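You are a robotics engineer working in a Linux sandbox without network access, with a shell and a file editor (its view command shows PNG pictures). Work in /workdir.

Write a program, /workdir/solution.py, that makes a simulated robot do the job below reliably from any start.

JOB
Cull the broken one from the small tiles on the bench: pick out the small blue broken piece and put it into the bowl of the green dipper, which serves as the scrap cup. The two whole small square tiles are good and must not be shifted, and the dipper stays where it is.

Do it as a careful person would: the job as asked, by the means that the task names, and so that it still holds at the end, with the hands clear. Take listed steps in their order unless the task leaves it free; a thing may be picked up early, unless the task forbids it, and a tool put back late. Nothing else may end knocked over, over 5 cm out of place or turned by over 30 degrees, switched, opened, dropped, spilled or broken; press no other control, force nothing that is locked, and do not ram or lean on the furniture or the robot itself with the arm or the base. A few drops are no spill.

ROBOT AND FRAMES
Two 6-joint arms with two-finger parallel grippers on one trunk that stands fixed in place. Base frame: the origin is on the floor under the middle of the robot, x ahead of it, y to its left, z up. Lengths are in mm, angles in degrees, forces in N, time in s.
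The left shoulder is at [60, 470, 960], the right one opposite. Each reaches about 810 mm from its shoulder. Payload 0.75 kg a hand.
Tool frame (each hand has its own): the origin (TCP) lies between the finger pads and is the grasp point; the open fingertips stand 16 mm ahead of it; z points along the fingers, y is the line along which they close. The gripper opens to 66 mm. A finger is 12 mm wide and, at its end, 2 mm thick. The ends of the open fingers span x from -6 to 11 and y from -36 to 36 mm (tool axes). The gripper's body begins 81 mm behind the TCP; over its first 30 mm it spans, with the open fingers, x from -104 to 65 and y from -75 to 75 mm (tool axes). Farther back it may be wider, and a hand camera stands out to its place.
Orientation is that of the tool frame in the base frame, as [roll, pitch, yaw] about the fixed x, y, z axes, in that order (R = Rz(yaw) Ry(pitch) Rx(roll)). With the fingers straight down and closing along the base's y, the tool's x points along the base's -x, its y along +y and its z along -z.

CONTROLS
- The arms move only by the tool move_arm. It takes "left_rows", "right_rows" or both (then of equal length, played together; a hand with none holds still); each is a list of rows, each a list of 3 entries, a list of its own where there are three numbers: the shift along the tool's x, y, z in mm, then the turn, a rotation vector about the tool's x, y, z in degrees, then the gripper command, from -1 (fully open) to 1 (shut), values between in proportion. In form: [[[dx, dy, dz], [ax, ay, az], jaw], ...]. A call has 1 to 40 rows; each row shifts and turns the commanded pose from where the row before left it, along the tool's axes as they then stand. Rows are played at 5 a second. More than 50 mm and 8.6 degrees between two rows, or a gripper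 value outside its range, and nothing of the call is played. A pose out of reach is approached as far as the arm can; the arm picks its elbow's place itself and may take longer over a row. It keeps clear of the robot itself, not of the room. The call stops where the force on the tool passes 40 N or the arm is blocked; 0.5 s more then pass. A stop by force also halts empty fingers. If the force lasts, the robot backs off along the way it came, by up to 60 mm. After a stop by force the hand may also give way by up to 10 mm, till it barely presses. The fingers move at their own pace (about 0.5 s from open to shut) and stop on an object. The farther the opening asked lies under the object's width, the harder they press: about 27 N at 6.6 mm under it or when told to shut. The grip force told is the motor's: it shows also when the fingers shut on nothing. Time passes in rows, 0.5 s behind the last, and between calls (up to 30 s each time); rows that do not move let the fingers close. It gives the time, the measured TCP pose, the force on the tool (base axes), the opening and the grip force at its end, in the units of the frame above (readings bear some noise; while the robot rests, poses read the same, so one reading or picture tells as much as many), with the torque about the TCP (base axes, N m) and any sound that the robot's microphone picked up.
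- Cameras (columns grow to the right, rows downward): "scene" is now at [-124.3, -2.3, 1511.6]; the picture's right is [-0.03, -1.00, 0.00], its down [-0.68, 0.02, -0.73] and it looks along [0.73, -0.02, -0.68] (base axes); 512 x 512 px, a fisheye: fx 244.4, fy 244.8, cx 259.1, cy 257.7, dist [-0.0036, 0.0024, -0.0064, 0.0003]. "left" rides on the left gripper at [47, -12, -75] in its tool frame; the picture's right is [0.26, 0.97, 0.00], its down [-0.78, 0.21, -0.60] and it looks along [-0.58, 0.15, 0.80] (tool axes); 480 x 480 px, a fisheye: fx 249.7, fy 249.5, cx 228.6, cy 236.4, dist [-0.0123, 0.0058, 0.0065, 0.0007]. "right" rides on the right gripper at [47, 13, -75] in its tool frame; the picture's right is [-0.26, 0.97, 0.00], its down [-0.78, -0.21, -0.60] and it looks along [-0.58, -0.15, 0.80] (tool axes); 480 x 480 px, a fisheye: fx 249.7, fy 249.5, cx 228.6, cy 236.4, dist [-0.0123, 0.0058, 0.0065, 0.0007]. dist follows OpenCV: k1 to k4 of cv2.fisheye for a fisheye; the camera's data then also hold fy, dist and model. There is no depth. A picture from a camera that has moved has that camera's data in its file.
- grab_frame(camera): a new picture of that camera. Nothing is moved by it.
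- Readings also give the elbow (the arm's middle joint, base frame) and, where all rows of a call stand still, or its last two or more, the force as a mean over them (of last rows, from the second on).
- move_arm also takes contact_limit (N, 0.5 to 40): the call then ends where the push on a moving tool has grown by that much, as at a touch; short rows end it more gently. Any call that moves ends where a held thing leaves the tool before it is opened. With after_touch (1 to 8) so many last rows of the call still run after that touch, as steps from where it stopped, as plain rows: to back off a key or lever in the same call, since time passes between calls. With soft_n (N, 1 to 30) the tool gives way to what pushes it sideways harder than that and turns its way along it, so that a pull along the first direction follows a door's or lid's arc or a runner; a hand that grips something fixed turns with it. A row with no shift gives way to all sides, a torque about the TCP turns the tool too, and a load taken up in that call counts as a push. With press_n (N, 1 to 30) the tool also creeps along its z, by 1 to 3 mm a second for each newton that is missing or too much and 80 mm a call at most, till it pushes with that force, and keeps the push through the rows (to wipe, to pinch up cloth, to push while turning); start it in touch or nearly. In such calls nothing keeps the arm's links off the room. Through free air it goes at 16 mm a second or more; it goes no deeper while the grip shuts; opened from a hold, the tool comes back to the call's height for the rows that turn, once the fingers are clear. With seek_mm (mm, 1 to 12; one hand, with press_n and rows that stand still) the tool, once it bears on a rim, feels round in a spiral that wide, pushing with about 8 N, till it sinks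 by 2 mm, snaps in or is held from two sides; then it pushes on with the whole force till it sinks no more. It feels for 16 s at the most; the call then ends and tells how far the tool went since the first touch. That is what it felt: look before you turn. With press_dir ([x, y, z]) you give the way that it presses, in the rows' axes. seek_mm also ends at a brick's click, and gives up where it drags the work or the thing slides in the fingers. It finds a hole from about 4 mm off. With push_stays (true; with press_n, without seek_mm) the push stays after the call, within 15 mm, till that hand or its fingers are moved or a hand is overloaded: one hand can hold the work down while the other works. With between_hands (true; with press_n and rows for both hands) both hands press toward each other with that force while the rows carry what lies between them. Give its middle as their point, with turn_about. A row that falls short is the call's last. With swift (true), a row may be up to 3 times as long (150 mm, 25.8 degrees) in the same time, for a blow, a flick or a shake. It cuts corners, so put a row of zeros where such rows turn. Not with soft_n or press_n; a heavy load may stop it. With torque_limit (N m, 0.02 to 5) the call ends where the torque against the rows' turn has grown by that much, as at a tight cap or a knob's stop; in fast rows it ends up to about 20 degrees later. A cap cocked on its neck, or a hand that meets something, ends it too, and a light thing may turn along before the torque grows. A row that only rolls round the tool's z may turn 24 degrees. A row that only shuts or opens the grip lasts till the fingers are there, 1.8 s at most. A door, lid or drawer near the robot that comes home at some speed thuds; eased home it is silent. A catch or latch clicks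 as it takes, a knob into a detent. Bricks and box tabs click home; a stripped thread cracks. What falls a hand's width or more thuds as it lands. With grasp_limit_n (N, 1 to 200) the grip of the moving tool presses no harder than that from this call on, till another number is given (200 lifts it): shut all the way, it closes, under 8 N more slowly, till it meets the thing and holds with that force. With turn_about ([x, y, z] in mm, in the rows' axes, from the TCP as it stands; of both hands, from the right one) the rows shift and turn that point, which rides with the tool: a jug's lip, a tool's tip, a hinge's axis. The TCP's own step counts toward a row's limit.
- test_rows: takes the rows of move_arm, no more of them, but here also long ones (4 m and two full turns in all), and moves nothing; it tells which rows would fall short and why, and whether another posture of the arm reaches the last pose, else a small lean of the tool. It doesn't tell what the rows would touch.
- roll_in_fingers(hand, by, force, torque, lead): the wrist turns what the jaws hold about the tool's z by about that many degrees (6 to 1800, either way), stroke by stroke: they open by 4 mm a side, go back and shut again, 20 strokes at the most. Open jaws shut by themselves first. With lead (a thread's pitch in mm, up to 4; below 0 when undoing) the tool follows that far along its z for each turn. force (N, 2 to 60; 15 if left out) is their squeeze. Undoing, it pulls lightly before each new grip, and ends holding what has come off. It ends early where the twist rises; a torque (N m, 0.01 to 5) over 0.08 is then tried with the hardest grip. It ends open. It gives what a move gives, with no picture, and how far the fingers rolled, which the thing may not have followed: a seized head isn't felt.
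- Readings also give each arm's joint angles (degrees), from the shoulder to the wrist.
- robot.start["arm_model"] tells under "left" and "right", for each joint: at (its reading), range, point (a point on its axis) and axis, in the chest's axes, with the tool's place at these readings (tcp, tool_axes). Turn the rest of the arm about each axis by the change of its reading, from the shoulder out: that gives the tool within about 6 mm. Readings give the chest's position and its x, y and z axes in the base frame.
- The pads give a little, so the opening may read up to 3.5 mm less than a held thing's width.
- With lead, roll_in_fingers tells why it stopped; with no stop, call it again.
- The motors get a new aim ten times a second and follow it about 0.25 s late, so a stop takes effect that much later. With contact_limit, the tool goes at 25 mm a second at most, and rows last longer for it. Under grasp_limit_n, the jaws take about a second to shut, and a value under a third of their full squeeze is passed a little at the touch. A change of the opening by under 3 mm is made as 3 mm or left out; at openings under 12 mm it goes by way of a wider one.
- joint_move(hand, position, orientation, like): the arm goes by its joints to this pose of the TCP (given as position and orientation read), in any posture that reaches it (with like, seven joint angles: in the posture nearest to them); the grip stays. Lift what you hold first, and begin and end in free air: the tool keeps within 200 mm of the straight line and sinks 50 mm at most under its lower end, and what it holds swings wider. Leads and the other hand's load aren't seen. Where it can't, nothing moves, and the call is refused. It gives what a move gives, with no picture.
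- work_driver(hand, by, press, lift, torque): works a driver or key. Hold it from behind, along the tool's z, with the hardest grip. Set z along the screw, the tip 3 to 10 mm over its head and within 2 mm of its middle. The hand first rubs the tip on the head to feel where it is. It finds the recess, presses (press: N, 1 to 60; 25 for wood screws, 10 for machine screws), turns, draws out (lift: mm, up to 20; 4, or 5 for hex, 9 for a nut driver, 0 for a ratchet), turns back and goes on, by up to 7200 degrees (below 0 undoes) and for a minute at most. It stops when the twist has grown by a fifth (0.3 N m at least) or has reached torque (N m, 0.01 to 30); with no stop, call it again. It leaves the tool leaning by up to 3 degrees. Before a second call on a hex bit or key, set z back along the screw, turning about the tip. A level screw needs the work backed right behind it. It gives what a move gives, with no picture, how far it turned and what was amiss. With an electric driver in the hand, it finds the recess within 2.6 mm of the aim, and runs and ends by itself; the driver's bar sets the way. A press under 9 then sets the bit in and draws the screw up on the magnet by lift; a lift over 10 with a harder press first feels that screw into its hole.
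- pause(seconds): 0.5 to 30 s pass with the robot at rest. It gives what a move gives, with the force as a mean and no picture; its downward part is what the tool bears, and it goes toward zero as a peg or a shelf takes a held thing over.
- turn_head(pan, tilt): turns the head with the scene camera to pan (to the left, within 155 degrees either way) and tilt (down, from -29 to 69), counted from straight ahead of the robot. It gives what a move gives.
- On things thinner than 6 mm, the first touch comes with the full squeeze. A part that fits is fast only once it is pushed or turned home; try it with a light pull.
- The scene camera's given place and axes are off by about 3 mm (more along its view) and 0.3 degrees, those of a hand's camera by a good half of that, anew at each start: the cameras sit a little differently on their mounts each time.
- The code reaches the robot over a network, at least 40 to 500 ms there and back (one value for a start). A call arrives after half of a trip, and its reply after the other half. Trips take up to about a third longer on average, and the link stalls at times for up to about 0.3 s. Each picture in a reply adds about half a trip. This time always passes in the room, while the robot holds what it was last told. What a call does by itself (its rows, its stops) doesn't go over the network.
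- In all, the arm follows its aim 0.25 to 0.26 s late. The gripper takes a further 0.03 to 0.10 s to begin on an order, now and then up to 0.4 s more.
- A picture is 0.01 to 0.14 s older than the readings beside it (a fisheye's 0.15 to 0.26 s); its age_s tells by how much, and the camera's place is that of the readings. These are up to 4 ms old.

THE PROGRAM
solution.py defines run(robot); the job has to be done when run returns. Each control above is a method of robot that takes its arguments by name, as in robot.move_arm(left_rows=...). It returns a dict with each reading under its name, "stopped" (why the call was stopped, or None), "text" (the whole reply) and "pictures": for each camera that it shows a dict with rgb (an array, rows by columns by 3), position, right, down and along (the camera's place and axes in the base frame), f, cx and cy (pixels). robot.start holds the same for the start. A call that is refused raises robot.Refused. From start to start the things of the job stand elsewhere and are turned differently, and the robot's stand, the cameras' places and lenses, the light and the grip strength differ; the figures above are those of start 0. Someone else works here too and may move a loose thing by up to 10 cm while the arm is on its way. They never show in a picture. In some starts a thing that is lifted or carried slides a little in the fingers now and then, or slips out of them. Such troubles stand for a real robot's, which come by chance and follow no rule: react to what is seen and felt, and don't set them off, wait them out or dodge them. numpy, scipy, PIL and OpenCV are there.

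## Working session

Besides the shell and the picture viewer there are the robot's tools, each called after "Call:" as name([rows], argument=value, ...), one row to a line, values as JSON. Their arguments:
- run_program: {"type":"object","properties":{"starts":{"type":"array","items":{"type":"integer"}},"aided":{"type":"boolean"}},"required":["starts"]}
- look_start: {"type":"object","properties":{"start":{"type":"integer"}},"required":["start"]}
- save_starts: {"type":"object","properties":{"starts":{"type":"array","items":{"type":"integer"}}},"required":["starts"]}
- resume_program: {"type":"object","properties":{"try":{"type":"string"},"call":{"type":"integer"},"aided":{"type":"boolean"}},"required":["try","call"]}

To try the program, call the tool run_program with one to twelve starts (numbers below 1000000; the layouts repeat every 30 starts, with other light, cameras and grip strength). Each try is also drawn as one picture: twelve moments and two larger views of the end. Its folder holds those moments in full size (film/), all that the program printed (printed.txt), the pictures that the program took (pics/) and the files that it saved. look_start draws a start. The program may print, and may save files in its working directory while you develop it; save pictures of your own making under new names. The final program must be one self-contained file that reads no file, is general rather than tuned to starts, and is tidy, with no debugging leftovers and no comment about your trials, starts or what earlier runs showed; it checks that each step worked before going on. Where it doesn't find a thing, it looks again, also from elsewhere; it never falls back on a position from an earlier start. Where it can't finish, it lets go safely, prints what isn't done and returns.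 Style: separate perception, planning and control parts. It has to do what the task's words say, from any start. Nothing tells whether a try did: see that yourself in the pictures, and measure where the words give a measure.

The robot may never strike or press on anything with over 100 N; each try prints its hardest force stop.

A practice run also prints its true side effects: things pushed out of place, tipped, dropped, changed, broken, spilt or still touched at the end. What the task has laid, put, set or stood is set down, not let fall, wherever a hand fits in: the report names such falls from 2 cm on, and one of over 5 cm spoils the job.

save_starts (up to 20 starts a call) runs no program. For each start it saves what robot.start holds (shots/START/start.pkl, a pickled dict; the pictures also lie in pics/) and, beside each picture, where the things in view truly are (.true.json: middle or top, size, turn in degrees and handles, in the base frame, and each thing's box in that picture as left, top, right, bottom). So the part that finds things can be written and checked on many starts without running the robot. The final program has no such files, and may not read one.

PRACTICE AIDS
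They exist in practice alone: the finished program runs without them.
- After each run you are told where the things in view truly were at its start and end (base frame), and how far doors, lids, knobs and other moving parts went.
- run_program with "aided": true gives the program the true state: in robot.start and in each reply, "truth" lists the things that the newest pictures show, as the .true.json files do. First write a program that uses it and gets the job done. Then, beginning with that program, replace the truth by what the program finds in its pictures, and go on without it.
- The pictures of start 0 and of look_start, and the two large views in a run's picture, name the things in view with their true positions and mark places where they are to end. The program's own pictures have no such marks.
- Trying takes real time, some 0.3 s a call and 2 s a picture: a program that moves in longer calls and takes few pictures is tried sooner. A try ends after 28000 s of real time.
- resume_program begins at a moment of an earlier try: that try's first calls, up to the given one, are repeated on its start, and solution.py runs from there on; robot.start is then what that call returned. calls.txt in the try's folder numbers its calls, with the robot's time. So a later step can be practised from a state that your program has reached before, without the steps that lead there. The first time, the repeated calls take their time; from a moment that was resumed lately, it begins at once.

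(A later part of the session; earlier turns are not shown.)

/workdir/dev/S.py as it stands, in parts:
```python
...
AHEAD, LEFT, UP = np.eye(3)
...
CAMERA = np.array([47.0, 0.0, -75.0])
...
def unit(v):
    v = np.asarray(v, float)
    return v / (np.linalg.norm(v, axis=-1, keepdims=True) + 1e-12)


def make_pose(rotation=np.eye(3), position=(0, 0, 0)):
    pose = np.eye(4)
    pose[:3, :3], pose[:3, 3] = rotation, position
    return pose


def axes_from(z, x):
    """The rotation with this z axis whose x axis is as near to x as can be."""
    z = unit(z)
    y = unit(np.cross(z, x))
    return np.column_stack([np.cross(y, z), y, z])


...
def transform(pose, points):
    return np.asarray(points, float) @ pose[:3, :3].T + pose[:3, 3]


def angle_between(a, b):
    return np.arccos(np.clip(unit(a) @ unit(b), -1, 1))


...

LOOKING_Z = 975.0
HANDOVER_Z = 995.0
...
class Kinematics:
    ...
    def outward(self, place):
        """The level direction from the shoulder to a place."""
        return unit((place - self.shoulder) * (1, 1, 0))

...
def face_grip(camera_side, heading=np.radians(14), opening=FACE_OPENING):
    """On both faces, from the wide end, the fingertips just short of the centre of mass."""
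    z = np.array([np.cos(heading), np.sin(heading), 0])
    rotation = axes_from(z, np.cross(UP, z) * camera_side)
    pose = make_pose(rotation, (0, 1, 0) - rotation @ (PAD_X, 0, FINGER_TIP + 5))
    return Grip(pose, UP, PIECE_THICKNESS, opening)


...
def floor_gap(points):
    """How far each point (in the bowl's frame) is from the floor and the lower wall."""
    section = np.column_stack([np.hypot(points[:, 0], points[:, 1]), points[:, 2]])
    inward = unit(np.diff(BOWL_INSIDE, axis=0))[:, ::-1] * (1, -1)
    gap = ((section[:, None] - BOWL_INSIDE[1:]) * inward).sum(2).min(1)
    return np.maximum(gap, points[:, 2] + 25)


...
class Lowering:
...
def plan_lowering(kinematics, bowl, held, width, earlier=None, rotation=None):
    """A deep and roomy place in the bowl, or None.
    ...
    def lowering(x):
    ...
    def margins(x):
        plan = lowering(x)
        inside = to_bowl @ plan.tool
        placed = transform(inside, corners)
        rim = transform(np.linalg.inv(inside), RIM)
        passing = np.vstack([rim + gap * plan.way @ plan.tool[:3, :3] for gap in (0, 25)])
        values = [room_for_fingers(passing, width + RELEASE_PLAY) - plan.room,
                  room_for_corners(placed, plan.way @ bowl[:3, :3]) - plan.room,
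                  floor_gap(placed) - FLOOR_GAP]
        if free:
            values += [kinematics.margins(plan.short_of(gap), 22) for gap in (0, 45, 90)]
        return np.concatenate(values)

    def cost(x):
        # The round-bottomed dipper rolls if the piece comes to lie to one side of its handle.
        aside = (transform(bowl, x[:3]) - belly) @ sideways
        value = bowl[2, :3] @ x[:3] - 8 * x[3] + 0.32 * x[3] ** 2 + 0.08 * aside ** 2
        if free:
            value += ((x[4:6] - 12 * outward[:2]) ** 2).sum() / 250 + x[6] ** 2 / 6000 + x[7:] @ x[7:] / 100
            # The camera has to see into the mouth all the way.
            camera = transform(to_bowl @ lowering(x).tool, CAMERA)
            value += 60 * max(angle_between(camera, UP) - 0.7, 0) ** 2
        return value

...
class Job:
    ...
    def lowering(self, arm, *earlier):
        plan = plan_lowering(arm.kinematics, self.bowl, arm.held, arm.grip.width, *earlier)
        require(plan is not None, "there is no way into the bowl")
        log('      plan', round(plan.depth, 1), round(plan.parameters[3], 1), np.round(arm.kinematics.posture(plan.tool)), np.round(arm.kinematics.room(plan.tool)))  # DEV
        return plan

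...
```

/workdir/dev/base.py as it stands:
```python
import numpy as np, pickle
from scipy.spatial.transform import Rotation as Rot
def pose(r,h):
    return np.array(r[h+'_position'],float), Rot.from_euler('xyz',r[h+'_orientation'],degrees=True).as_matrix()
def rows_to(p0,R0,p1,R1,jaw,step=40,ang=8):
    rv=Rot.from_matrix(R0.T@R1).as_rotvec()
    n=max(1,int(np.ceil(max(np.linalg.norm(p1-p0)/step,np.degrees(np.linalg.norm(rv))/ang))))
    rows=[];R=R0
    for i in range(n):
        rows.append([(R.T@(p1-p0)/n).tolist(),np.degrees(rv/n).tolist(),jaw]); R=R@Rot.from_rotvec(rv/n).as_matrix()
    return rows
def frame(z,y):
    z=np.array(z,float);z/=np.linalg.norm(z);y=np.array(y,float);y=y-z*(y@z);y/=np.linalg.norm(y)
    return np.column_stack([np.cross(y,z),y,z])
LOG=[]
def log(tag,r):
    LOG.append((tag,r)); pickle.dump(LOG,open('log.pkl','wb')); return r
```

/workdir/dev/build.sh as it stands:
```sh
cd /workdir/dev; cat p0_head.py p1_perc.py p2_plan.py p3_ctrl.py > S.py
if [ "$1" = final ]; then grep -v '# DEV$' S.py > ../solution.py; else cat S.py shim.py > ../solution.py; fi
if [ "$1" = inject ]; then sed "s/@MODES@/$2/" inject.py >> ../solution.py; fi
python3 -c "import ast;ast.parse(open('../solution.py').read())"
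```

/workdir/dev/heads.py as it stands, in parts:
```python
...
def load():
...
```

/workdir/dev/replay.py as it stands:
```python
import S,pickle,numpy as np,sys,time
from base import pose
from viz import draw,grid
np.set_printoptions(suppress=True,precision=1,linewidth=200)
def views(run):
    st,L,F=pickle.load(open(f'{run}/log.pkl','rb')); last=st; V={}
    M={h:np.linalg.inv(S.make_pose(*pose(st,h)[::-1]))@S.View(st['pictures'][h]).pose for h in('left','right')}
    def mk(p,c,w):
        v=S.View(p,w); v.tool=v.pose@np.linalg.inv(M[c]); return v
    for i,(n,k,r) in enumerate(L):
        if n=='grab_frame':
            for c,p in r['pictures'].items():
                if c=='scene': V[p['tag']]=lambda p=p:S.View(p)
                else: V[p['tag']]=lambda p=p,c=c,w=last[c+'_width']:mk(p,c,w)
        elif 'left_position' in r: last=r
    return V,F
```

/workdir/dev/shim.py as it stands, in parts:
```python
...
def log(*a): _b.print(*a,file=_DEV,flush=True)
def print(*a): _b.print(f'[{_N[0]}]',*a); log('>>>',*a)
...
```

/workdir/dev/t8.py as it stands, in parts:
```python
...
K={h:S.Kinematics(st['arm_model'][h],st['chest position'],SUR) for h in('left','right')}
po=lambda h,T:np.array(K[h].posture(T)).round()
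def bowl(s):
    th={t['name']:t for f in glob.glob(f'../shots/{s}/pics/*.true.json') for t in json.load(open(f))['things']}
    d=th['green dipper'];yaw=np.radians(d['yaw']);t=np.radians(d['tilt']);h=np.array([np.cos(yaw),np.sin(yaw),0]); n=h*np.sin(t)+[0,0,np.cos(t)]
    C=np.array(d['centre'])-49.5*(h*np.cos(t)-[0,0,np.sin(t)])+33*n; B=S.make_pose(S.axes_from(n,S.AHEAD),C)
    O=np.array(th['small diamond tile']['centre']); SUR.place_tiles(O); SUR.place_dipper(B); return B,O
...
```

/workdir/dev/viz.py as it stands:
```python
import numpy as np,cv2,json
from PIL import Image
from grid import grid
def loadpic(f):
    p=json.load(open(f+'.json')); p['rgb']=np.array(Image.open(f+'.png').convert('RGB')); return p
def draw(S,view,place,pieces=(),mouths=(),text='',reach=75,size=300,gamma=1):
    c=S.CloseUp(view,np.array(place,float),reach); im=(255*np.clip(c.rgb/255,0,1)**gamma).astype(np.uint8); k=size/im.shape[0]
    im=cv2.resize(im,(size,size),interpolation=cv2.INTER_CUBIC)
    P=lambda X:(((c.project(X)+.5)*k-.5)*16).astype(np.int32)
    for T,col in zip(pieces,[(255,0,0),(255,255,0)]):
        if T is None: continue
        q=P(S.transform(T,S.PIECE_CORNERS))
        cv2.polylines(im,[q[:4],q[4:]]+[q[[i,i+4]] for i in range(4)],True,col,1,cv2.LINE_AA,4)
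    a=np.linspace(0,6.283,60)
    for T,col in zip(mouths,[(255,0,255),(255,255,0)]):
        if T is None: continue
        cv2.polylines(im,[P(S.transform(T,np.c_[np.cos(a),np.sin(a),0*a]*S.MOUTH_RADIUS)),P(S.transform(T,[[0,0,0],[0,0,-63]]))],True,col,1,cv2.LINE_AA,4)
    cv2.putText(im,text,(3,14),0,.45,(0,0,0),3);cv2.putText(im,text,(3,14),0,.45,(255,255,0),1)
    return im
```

View /workdir/v.png

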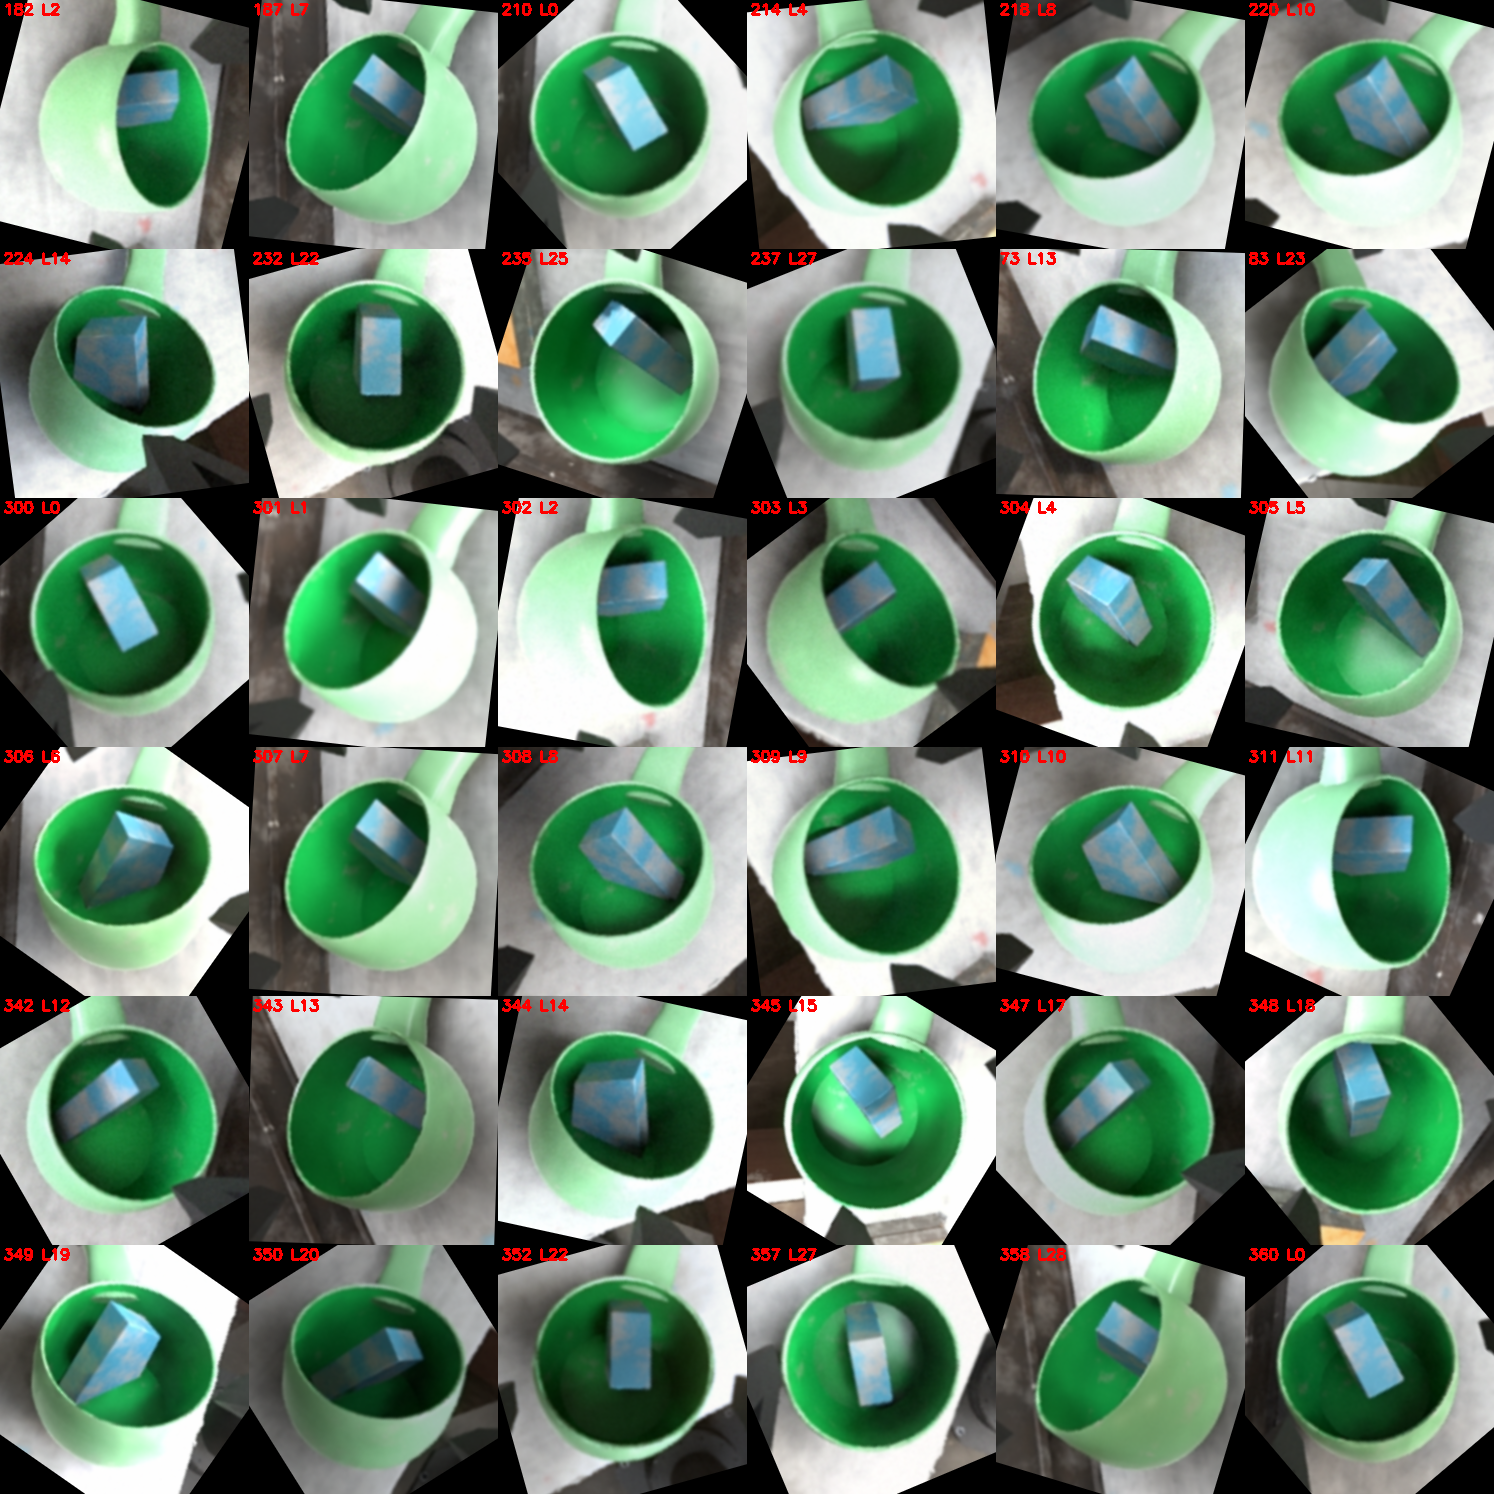

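```bash
cd /workdir/dev; cat > t65.py <<'E'
# piece pose at release, in level axes of the dipper (along handle, aside, up; from the mouth's middle)
from replay import *
import glob
np.set_printoptions(precision=0,suppress=True,linewidth=200)
rows=[]
for run in sorted(sum([glob.glob('../runs/'+g) for g in sys.argv[1:]],[])):
    try: st,L,F=pickle.load(open(f'{run}/log.pkl','rb'))
    except: continue
    idx=[i for i,(n,k,r) in enumerate(L) if n=='move_arm' and 'left_rows' in k and 23<r['left_width']<28]
    if not idx: continue
    i=idx[0]; V,_=views(run)
    H=[f for f in F if f[0]=='track_held_piece' and int(f[1][:-1])<=i+1][-1]; held=np.linalg.inv(V[H[1]]().tool)@H[4]
    Bf=[f for f in F if f[0]=='find_bowl' and f[4] is not None and int(f[1][:-1])<=i+1][-1]; B=Bf[4]
    if int(Bf[1][:-1])!=i: continue
    tool=V[Bf[1]]().tool; P=tool@held
    hd=S.unit(B[:3,2]*(1,1,0)); D=S.make_pose(S.axes_from(S.UP,hd),B[:3,3]); Q=np.linalg.inv(D)@P
    c=S.transform(Q,np.c_[S.PIECE_OUTLINE,np.zeros(4)])
    gap=S.floor_gap(S.transform(np.linalg.inv(B)@P,S.PIECE_CORNERS)).min()
    s=int(run.split('start')[1])
    rows.append((s%30,f'{run[8:]:14s} L{s%30:2d} COM {Q[:3,3]} sharp {c[1]} blunt {c[2]} back {c[3]} heel {c[0]} off-plane {np.degrees(np.arcsin(abs(Q[0,2]))):3.0f} facetilt {np.degrees(np.arcsin(Q[2,2])):3.0f} gap {gap:.0f} tilt {np.degrees(np.arccos(B[2,2])):.0f}'))
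for _,r in sorted(rows): print(r)
E
python3 t65.py '024_*' '022_*' '019_*' '020_*' '023_*'
```

```text
019_start210   L 0 COM [  2.   4. -18.] sharp [-13.   4. -54.] blunt [ 25.  19. -26.] back [15.  6.  7.] heel [-14. -12.  10.] off-plane  30 facetilt -11 gap 8 tilt 24
022_start300   L 0 COM [  0.   5. -24.] sharp [-14.   5. -60.] blunt [ 24.  19. -32.] back [14.  6.  0.] heel [-16. -11.   3.] off-plane  28 facetilt -12 gap 2 tilt 24
024_start360   L 0 COM [  1.   5. -24.] sharp [-15.   6. -60.] blunt [ 24.  20. -33.] back [15.  7. -0.] heel [-14. -10.   3.] off-plane  28 facetilt -13 gap 2 tilt 24
020_start241   L 1 COM [  4.   1. -22.] sharp [  2. -16. -57.] blunt [  2.  27. -34.] back [ 6. 17.  1.] heel [  8. -17.   8.] off-plane  84 facetilt  -6 gap 5 tilt 22
022_start301   L 1 COM [  5.   3. -23.] sharp [  1. -13. -59.] blunt [  3.  30. -34.] back [ 7. 18.  0.] heel [  8. -16.   6.] off-plane  83 facetilt  -7 gap 5 tilt 21
019_start182   L 2 COM [ -4.  -3. -23.] sharp [  2.   9. -60.] blunt [-25. -20. -32.] back [-12. -13.   1.] heel [14. 10.  4.] off-plane  42 facetilt   6 gap 6 tilt 20
022_start302   L 2 COM [ -4.  -1. -24.] sharp [  3.  12. -60.] blunt [-25. -18. -33.] back [-12. -12.   1.] heel [14. 10.  5.] off-plane  41 facetilt   7 gap 6 tilt 20
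020_start243   L 3 COM [  3.  -4. -20.] sharp [ -1.   7. -58.] blunt [  3. -32. -27.] back [  6. -15.   5.] heel [ 5. 19.  6.] off-plane  84 facetilt   5 gap 6 tilt 17
022_start303   L 3 COM [  4.  -2. -16.] sharp [  1.   7. -54.] blunt [  5. -30. -22.] back [  7. -13.  10.] heel [ 6. 21. 10.] off-plane  85 facetilt   5 gap 7 tilt 17
019_start214   L 4 COM [ -7.  -0. -24.] sharp [ -3.  23. -55.] blunt [-21. -20. -39.] back [-12. -19.  -4.] heel [5. 8. 8.] off-plane  61 facetilt  12 gap 7 tilt 23
022_start304   L 4 COM [ -6.   2. -29.] sharp [-24. -25. -50.] blunt [ -1.  18. -53.] back [  8.  23. -18.] heel [-1. -0.  6.] off-plane  60 facetilt  -8 gap 5 tilt 23
020_start245   L 5 COM [ -4.  -2. -23.] sharp [-22. -23. -50.] blunt [ -4.  21. -40.] back [10. 17. -7.] heel [  6. -14.   8.] off-plane  61 facetilt -23 gap 6 tilt 39
022_start305   L 5 COM [ -4.  -1. -25.] sharp [-24. -22. -51.] blunt [ -4.  22. -43.] back [10. 18. -9.] heel [  5. -12.   7.] off-plane  59 facetilt -23 gap 5 tilt 38
020_start246   L 6 COM [  4.   2. -19.] sharp [ -8.  28. -46.] blunt [ 16. -15. -38.] back [ 13. -18.  -2.] heel [-3.  6. 16.] off-plane  59 facetilt  -6 gap 7 tilt 20
022_start306   L 6 COM [  2.   3. -20.] sharp [-14.  27. -47.] blunt [ 18. -10. -39.] back [ 15. -15.  -3.] heel [-6.  5. 14.] off-plane  48 facetilt  -8 gap 8 tilt 20
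019_start187   L 7 COM [  9.   1. -17.] sharp [  4. -11. -54.] blunt [  8.  28. -25.] back [12. 13.  8.] heel [ 11. -21.  10.] off-plane  83 facetilt  -7 gap 6 tilt 20
022_start307   L 7 COM [  7.   2. -21.] sharp [  5. -13. -57.] blunt [  5.  29. -31.] back [ 8. 16.  3.] heel [ 10. -18.   8.] off-plane  85 facetilt  -4 gap 5 tilt 20
019_start218   L 8 COM [  2.   0. -15.] sharp [  2. -26. -43.] blunt [  8.  22. -33.] back [ 3. 22.  3.] heel [-4. -8. 19.] off-plane  79 facetilt   8 gap 6 tilt 22
022_start308   L 8 COM [  6.  -0. -14.] sharp [  4. -25. -44.] blunt [ 15.  21. -31.] back [ 9. 20.  5.] heel [ -1. -10.  19.] off-plane  73 facetilt   8 gap 5 tilt 22
020_start249   L 9 COM [ -3.  -1. -27.] sharp [-21. -25. -52.] blunt [  6.  16. -48.] back [ 12.  17. -12.] heel [-1. -7.  8.] off-plane  56 facetilt  -7 gap 6 tilt 20
022_start309   L 9 COM [ -5.  -3. -24.] sharp [ -0.  17. -57.] blunt [-19. -24. -38.] back [-10. -20.  -3.] heel [7. 8. 7.] off-plane  60 facetilt   9 gap 7 tilt 20
019_start220   L10 COM [  2.   0. -14.] sharp [ -1. -27. -41.] blunt [ 11.  20. -33.] back [ 5. 22.  3.] heel [-5. -6. 20.] off-plane  73 facetilt   9 gap 7 tilt 21
022_start310   L10 COM [  5.  -2. -10.] sharp [  2. -28. -39.] blunt [ 13.  19. -28.] back [ 8. 19.  8.] heel [ -2. -10.  24.] off-plane  74 facetilt   8 gap 5 tilt 21
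020_start251   L11 COM [ -5.  -2. -25.] sharp [  4. -24. -55.] blunt [-26.  11. -39.] back [-13.  16.  -5.] heel [13. -3.  6.] off-plane  40 facetilt -20 gap 6 tilt 17
022_start311   L11 COM [ -5.  -3. -23.] sharp [  7.   4. -59.] blunt [-29. -15. -32.] back [-16. -10.   1.] heel [14.  6.  5.] off-plane  27 facetilt   2 gap 7 tilt 20
020_start252   L12 COM [ -7.   2. -25.] sharp [  9.   8. -60.] blunt [-32.  -4. -37.] back [-21.  -4.  -2.] heel [11.  4.  5.] off-plane  14 facetilt   4 gap 5 tilt 19
023_start312   L12 COM [ -5.   0. -26.] sharp [-11.  26. -55.] blunt [-10. -22. -43.] back [ -1. -20.  -8.] heel [ 4. 10.  7.] off-plane  76 facetilt  14 gap 5 tilt 20
024_start342   L12 COM [ -3.  -2. -26.] sharp [-11.  26. -53.] blunt [ -8. -23. -45.] back [  1. -24. -10.] heel [5. 6. 7.] off-plane  76 facetilt  14 gap 6 tilt 20
019_start73    L13 COM [  1.   4. -20.] sharp [-10.  -9. -55.] blunt [  3.  31. -29.] back [ 9. 16.  4.] heel [  5. -18.   8.] off-plane  74 facetilt -14 gap 6 tilt 22
023_start313   L13 COM [  3.   3. -20.] sharp [ -8.  -7. -56.] blunt [  5.  31. -27.] back [10. 14.  5.] heel [  6. -20.   7.] off-plane  74 facetilt -14 gap 6 tilt 21
024_start343   L13 COM [  1.   3. -19.] sharp [-10.  -7. -55.] blunt [  4.  31. -26.] back [10. 14.  5.] heel [  5. -20.   7.] off-plane  73 facetilt -15 gap 6 tilt 21
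019_start224   L14 COM [ 6.  2. -9.] sharp [ 13. -26. -35.] blunt [ 11.  23. -29.] back [ 3. 25.  6.] heel [-2. -3. 24.] off-plane  76 facetilt  14 gap 4 tilt 24
024_start344   L14 COM [ 5. -0. -6.] sharp [  7. -31. -29.] blunt [ 12.  18. -27.] back [ 5. 24.  8.] heel [-3. -2. 28.] off-plane  75 facetilt  14 gap 7 tilt 24
020_start255   L15 COM [ -5.  -0. -26.] sharp [-31. -21. -47.] blunt [  3.  14. -49.] back [ 14.  16. -15.] heel [-1. -4.  9.] off-plane  45 facetilt  -9 gap 7 tilt 20
023_start315   L15 COM [ -6.  -2. -26.] sharp [-31. -23. -47.] blunt [  5.  11. -49.] back [ 14.  14. -14.] heel [-3. -5.  9.] off-plane  42 facetilt  -6 gap 6 tilt 22
024_start345   L15 COM [ -7.  -2. -28.] sharp [-32. -23. -49.] blunt [  2.  12. -51.] back [ 12.  15. -17.] heel [-3. -5.  7.] off-plane  45 facetilt  -9 gap 4 tilt 21
023_start316   L16 COM [  4.   4. -16.] sharp [-11.  31. -41.] blunt [ 19.  -8. -37.] back [ 16. -16.  -1.] heel [-5.  3. 18.] off-plane  50 facetilt -12 gap 5 tilt 23
020_start257   L17 COM [-11.   3. -26.] sharp [ -2. -16. -59.] blunt [-33.  17. -39.] back [-21.  18.  -5.] heel [ 6. -2.  4.] off-plane  39 facetilt -14 gap 6 tilt 22
023_start317   L17 COM [ -4.  -0. -26.] sharp [-18.  25. -52.] blunt [ -5. -22. -45.] back [  6. -21. -10.] heel [4. 9. 7.] off-plane  68 facetilt  17 gap 6 tilt 22
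024_start347   L17 COM [ -6.  -2. -27.] sharp [-19.  24. -52.] blunt [ -7. -23. -46.] back [  4. -23. -11.] heel [2. 7. 6.] off-plane  69 facetilt  16 gap 6 tilt 22
024_start348   L18 COM [ -4.  -1. -26.] sharp [-36. -10. -47.] blunt [ 11.   5. -50.] back [ 20.   6. -15.] heel [-2. -2.  9.] off-plane  17 facetilt  -3 gap 7 tilt 18
020_start259   L19 COM [  3.  -1. -23.] sharp [ -6.  24. -51.] blunt [ 12. -21. -42.] back [ 10. -22.  -6.] heel [-1.  5. 11.] off-plane  68 facetilt  -3 gap 7 tilt 19
024_start349   L19 COM [  4.  -0. -24.] sharp [ -5.  20. -56.] blunt [ 14. -22. -39.] back [ 11. -17.  -3.] heel [-2. 12.  9.] off-plane  66 facetilt  -1 gap 6 tilt 19
024_start350   L20 COM [  3.  -2. -15.] sharp [ -1.  26. -41.] blunt [ 15. -20. -34.] back [  8. -25.   1.] heel [-6.  1. 19.] off-plane  66 facetilt -12 gap 7 tilt 19
020_start261   L21 COM [ -3.   1. -23.] sharp [ -8.  24. -55.] blunt [-12. -22. -37.] back [ -1. -17.  -3.] heel [ 8. 14.  7.] off-plane  70 facetilt  16 gap 6 tilt 25
019_start232   L22 COM [  3.   1. -20.] sharp [-16.   1. -54.] blunt [ 28.   1. -33.] back [19.  1.  3.] heel [-14.   1.  11.] off-plane   0 facetilt   1 gap 4 tilt 20
024_start352   L22 COM [  4.  -0. -20.] sharp [-12.  -1. -55.] blunt [ 31.   1. -31.] back [19.  0.  4.] heel [-14.  -1.  10.] off-plane   2 facetilt   1 gap 6 tilt 20
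019_start83    L23 COM [  2. -13. -14.] sharp [  5.   4. -49.] blunt [  1. -39. -25.] back [ -1. -28.   9.] heel [ 1.  6. 16.] off-plane  85 facetilt  -4 gap 5 tilt 19
019_start235   L25 COM [ -8.   1. -24.] sharp [-31. -19. -47.] blunt [-10.  25. -41.] back [ 8. 19. -9.] heel [  6. -12.   6.] off-plane  53 facetilt -31 gap 6 tilt 33
020_start266   L26 COM [  3.   1. -25.] sharp [ -4. -20. -57.] blunt [  8.  25. -40.] back [ 9. 19. -4.] heel [  2. -12.   8.] off-plane  76 facetilt  -4 gap 5 tilt 19
019_start237   L27 COM [  3.   1. -14.] sharp [ -9.  -0. -51.] blunt [ 30.   3. -21.] back [14.  3. 12.] heel [-20.   1.  14.] off-plane   3 facetilt   2 gap 12 tilt 21
024_start357   L27 COM [  4.   4. -16.] sharp [ -9.   3. -53.] blunt [ 31.  10. -24.] back [16.  5.  9.] heel [-17.  -2.  12.] off-plane  12 facetilt  -3 gap 11 tilt 23
024_start358   L28 COM [  5.   2. -16.] sharp [ -3.  -4. -54.] blunt [  9.  30. -20.] back [11.  9. 10.] heel [  5. -24.   8.] off-plane  76 facetilt -10 gap 9 tilt 16
```

```bash
cd /workdir/dev; grep -il 'fell\|let fall' ../runs/*/*.txt | head; cp p2_plan.py p2_plan.bak21
python3 - <<'E'
s=open('p2_plan.py').read()
s=s.replace("""        value = bowl[2, :3] @ x[:3] - 8 * x[3] + 0.32 * x[3] ** 2 + 0.08 * aside ** 2
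        if free:
            value += ((x[4:6] - 12 * outward[:2]) ** 2).sum() / 250 + x[6] ** 2 / 6000 + x[7:] @ x[7:] / 100
            # The camera has to see into the mouth all the way.
            camera = transform(to_bowl @ lowering(x).tool, CAMERA)
            value += 60 * max(angle_between(camera, UP) - 0.7, 0) ** 2
""","""        plan = lowering(x)
        value = 0.1 * min(plan.depth - 12, 0) ** 2 - plan.depth - 8 * x[3] + 0.32 * x[3] ** 2 + 0.08 * aside ** 2
        if free:
            value += ((x[4:6] - 12 * outward[:2]) ** 2).sum() / 250 + x[6] ** 2 / 6000 + x[7:] @ x[7:] / 100
            # The dipper may rock back if the piece goes in in line with its handle.
            value += ALIGN * (plan.tool[:3, 1] @ sideways) ** 4
            # The camera has to see into the mouth all the way.
            camera = transform(to_bowl @ plan.tool, CAMERA)
            value += 60 * max(angle_between(camera, UP) - 0.7, 0) ** 2
""")
s=s.replace("LOOKING_Z = 975.0","ALIGN = 20\nLOOKING_Z = 975.0")
open('p2_plan.py','w').write(s)
E
sh build.sh
cat > t66.py <<'E'
import S,numpy as np,sys
from t8 import *
for s in map(int,sys.argv[1:]):
    B,O=bowl(s); C=B[:3,3]; n=B[:3,2]; hd=S.unit(n*(1,1,0)); D=S.make_pose(S.axes_from(S.UP,hd),C)
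    o='%2d %4.0f'%(s,np.degrees(np.arctan2(n[1],n[0])))
    for h,cs in(('left',-1),('left',1)):
        H=np.linalg.inv(S.face_grip(cs).pose);l=S.plan_lowering(K[h],B,H,18)
        if l is None: o+='| none'; continue
        T=l.tool; Q=np.linalg.inv(D)@T@H; c=S.transform(Q,np.c_[S.PIECE_OUTLINE,np.zeros(4)])
        o+=' | c%4.0f d%3.0f r%3.0f lean %2.0f roll %4.0f view %2.0f off %2.0f'%(l.cost,l.depth,l.room,np.degrees(np.arccos(-T[2,2])),po(h,T)[3],np.degrees(S.angle_between(S.transform(T,S.CAMERA)-C,n)),np.degrees(np.arcsin(abs(Q[0,2]))))+' sh %3.0f %3.0f %3.0f bl %3.0f %3.0f %3.0f'%(*c[1],*c[2])
    print(o,flush=True)
E
(python3 t66.py 0 14 22 27 2 11 12 15 18 4 9 17 21 29 24 > /tmp/a.txt) & python3 t66.py 1 3 5 6 7 8 10 13 16 19 20 23 25 26 28 > /tmp/b.txt; wait; cat /tmp/a.txt /tmp/b.txt
```

```text
 0  -95 | c -41 d 15 r  8 lean 28 roll   -7 view 66 off 53 sh -12  -1 -52 bl  16  27 -22 | c -49 d 16 r  7 lean 30 roll  144 view 11 off 78 sh   2  -8 -54 bl  12  27 -21
14  -45 | c -46 d  7 r  8 lean 16 roll  -97 view 36 off 72 sh  20 -23 -34 bl  10  24 -26 | c -45 d  7 r  8 lean 16 roll  -76 view 48 off 69 sh  21  22 -34 bl   7 -24 -26
22  -44 | c -51 d 11 r  8 lean 12 roll  -81 view 43 off 75 sh   8 -23 -40 bl  12  24 -28 | c -49 d 11 r  7 lean 14 roll  109 view 39 off 69 sh   5 -25 -40 bl  16  21 -29
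27  -79 | c -39 d  7 r  7 lean 25 roll  -88 view 45 off 57 sh  28 -10 -37 bl   2  28 -19 | c -42 d 19 r  5 lean 27 roll  153 view 12 off 50 sh  -4  -3 -56 bl  23  23 -25
 2   81 | c -70 d 23 r 11 lean 22 roll   -4 view 43 off 64 sh  -6  15 -58 bl -16 -26 -33 | c -71 d 25 r 10 lean 22 roll    0 view 42 off 60 sh -25 -30 -45 bl  -4  14 -48
11   95 | c -71 d 23 r 12 lean 22 roll  -39 view 42 off 68 sh -13  18 -56 bl -16 -25 -34 | c -71 d 25 r 10 lean 22 roll  -28 view 43 off 62 sh -24 -30 -45 bl  -4  15 -48
12  116 | c -74 d 26 r 12 lean 17 roll  -55 view 30 off 71 sh -12  24 -55 bl -16 -23 -42 | c -75 d 26 r 11 lean 16 roll  -50 view 35 off 68 sh -20 -25 -52 bl  -4  21 -46
15   76 | c -72 d 23 r 12 lean 21 roll  -11 view 41 off 66 sh  -7  17 -57 bl -16 -25 -34 | c -72 d 26 r 10 lean 21 roll   -3 view 40 off 60 sh -25 -28 -47 bl  -4  16 -48
18  110 | c -73 d 25 r 12 lean 20 roll  -52 view 33 off 68 sh -13  23 -55 bl -17 -24 -40 | c -74 d 26 r 11 lean 19 roll  -43 view 36 off 64 sh -24 -26 -50 bl  -6  20 -46
 4   68 | c -75 d 26 r 12 lean 11 roll  -28 view 34 off 76 sh -12  23 -55 bl  -3 -24 -44 | c -75 d 27 r 11 lean 12 roll   -0 view 33 off 67 sh -17 -24 -53 bl   1  21 -46
 9   63 | c -74 d 25 r 12 lean 14 roll   -7 view 40 off 78 sh  -6  19 -57 bl  -6 -27 -39 | c -74 d 26 r 11 lean 14 roll    6 view 38 off 70 sh -16 -28 -50 bl  -1  18 -47
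17  105 | c -74 d 25 r 12 lean 19 roll  -42 view 34 off 70 sh -12  22 -55 bl -14 -25 -40 | c -75 d 26 r 11 lean 17 roll  -33 view 36 off 65 sh -22 -25 -51 bl  -5  20 -47
21   84 | c -73 d 25 r 12 lean 20 roll  -38 view 37 off 71 sh -15  21 -55 bl -13 -26 -39 | c -74 d 26 r 11 lean 19 roll  -29 view 37 off 67 sh -22 -26 -50 bl  -9  21 -46
29   54 | c -75 d 26 r 12 lean 10 roll  -10 view 37 off 79 sh  -8  21 -56 bl  -2 -25 -42 | c -75 d 27 r 11 lean 12 roll   16 view 34 off 67 sh -17 -25 -52 bl   2  20 -47
24   59 | c -69 d 23 r 11 lean 20 roll   13 view 45 off 69 sh  -0  12 -59 bl -11 -29 -33 | c -68 d 22 r 10 lean 22 roll    6 view 45 off 71 sh -16 -33 -43 bl  -6  15 -45
 1 -113 | c -70 d 24 r 11 lean 14 roll  -16 view 47 off 82 sh  -2 -15 -58 bl   4  29 -36 | c -66 d 24 r 11 lean 15 roll  153 view 21 off 82 sh  -1 -14 -58 bl  -2  29 -36
 3   34 | c -55 d 18 r  9 lean 26 roll   14 view 58 off 80 sh  -1   8 -56 bl   7 -30 -25 | c -57 d 18 r  9 lean 26 roll -150 view 13 off 82 sh   7   8 -55 bl   3 -31 -25
 5  172 | c -72 d 25 r 11 lean 23 roll   59 view 38 off 62 sh -24 -23 -50 bl  -8  23 -44 | c -73 d 25 r 11 lean 23 roll   22 view 32 off 59 sh -27  24 -48 bl  -7 -21 -45
 6 -107 | c -67 d 23 r 10 lean 17 roll  -24 view 50 off 80 sh  -3 -14 -58 bl   5  29 -34 | c -66 d 23 r 10 lean 16 roll  148 view 19 off 84 sh   0 -14 -58 bl   2  30 -35
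 7 -125 | c -67 d 23 r 10 lean 19 roll  -17 view 50 off 83 sh  -1 -12 -58 bl   2  30 -33 | c -64 d 23 r 10 lean 19 roll  151 view 19 off 78 sh   3 -11 -58 bl  -3  31 -33
 8  -62 | c -59 d 15 r  9 lean  9 roll   85 view 40 off 70 sh   0  27 -43 bl  14 -19 -34 | c -59 d 15 r  9 lean  9 roll  -94 view 36 off 70 sh   0  27 -43 bl  14 -19 -34
10  -52 | c -58 d 14 r  9 lean  9 roll   85 view 41 off 73 sh   3  25 -43 bl  13 -22 -32 | c -57 d 13 r  9 lean 10 roll -101 view 35 off 68 sh   1  27 -42 bl  16 -19 -31
13 -136 | c -63 d 21 r 10 lean 24 roll   -4 view 53 off 80 sh  -4  -8 -57 bl  -1  32 -29 | c -62 d 20 r 10 lean 22 roll -159 view  7 off 67 sh -12  -8 -55 bl   7  30 -31
16 -100 | c -59 d 18 r 10 lean 23 roll  -25 view 56 off 78 sh  -4 -11 -55 bl   7  29 -27 | c -60 d 20 r  9 lean 22 roll  158 view  8 off 74 sh  -7 -10 -56 bl   6  29 -30
19  -65 | c -71 d 24 r 11 lean  8 roll  -57 view 44 off 76 sh  -4 -20 -56 bl   8  25 -39 | c -70 d 25 r 10 lean  3 roll  -92 view 31 off 66 sh  -8  24 -53 bl  11 -20 -44
20  -74 | c -58 d 15 r  9 lean 10 roll   92 view 40 off 64 sh  -3  28 -42 bl  16 -16 -35 | c -58 d 15 r  9 lean 10 roll  -82 view 37 off 68 sh  -0  27 -42 bl  15 -19 -34
23   -4 | c -57 d 17 r  8 lean 15 roll   48 view 52 off 76 sh   6  16 -52 bl  15 -26 -29 | c -58 d 14 r  9 lean 11 roll   84 view 36 off 64 sh  -2 -29 -41 bl  17  16 -34
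25 -177 | c -65 d 22 r 10 lean 33 roll   14 view 45 off 56 sh -14 -13 -57 bl -21  26 -28 | c -64 d 20 r 10 lean 33 roll   17 view 46 off 58 sh -26  33 -35 bl -10 -13 -44
26  -90 | c -73 d 25 r 11 lean  7 roll  -28 view 42 off 76 sh  -5 -19 -56 bl   7  26 -41 | c -71 d 26 r 10 lean  6 roll  -71 view 32 off 60 sh -12  25 -53 bl  12 -17 -46
28 -132 | c -55 d 16 r 10 lean 30 roll   -1 view 57 off 77 sh  -7  -7 -53 bl   0  31 -21 | c -57 d 17 r  9 lean 27 roll -160 view  4 off 68 sh -11  -5 -53 bl   7  30 -25
```

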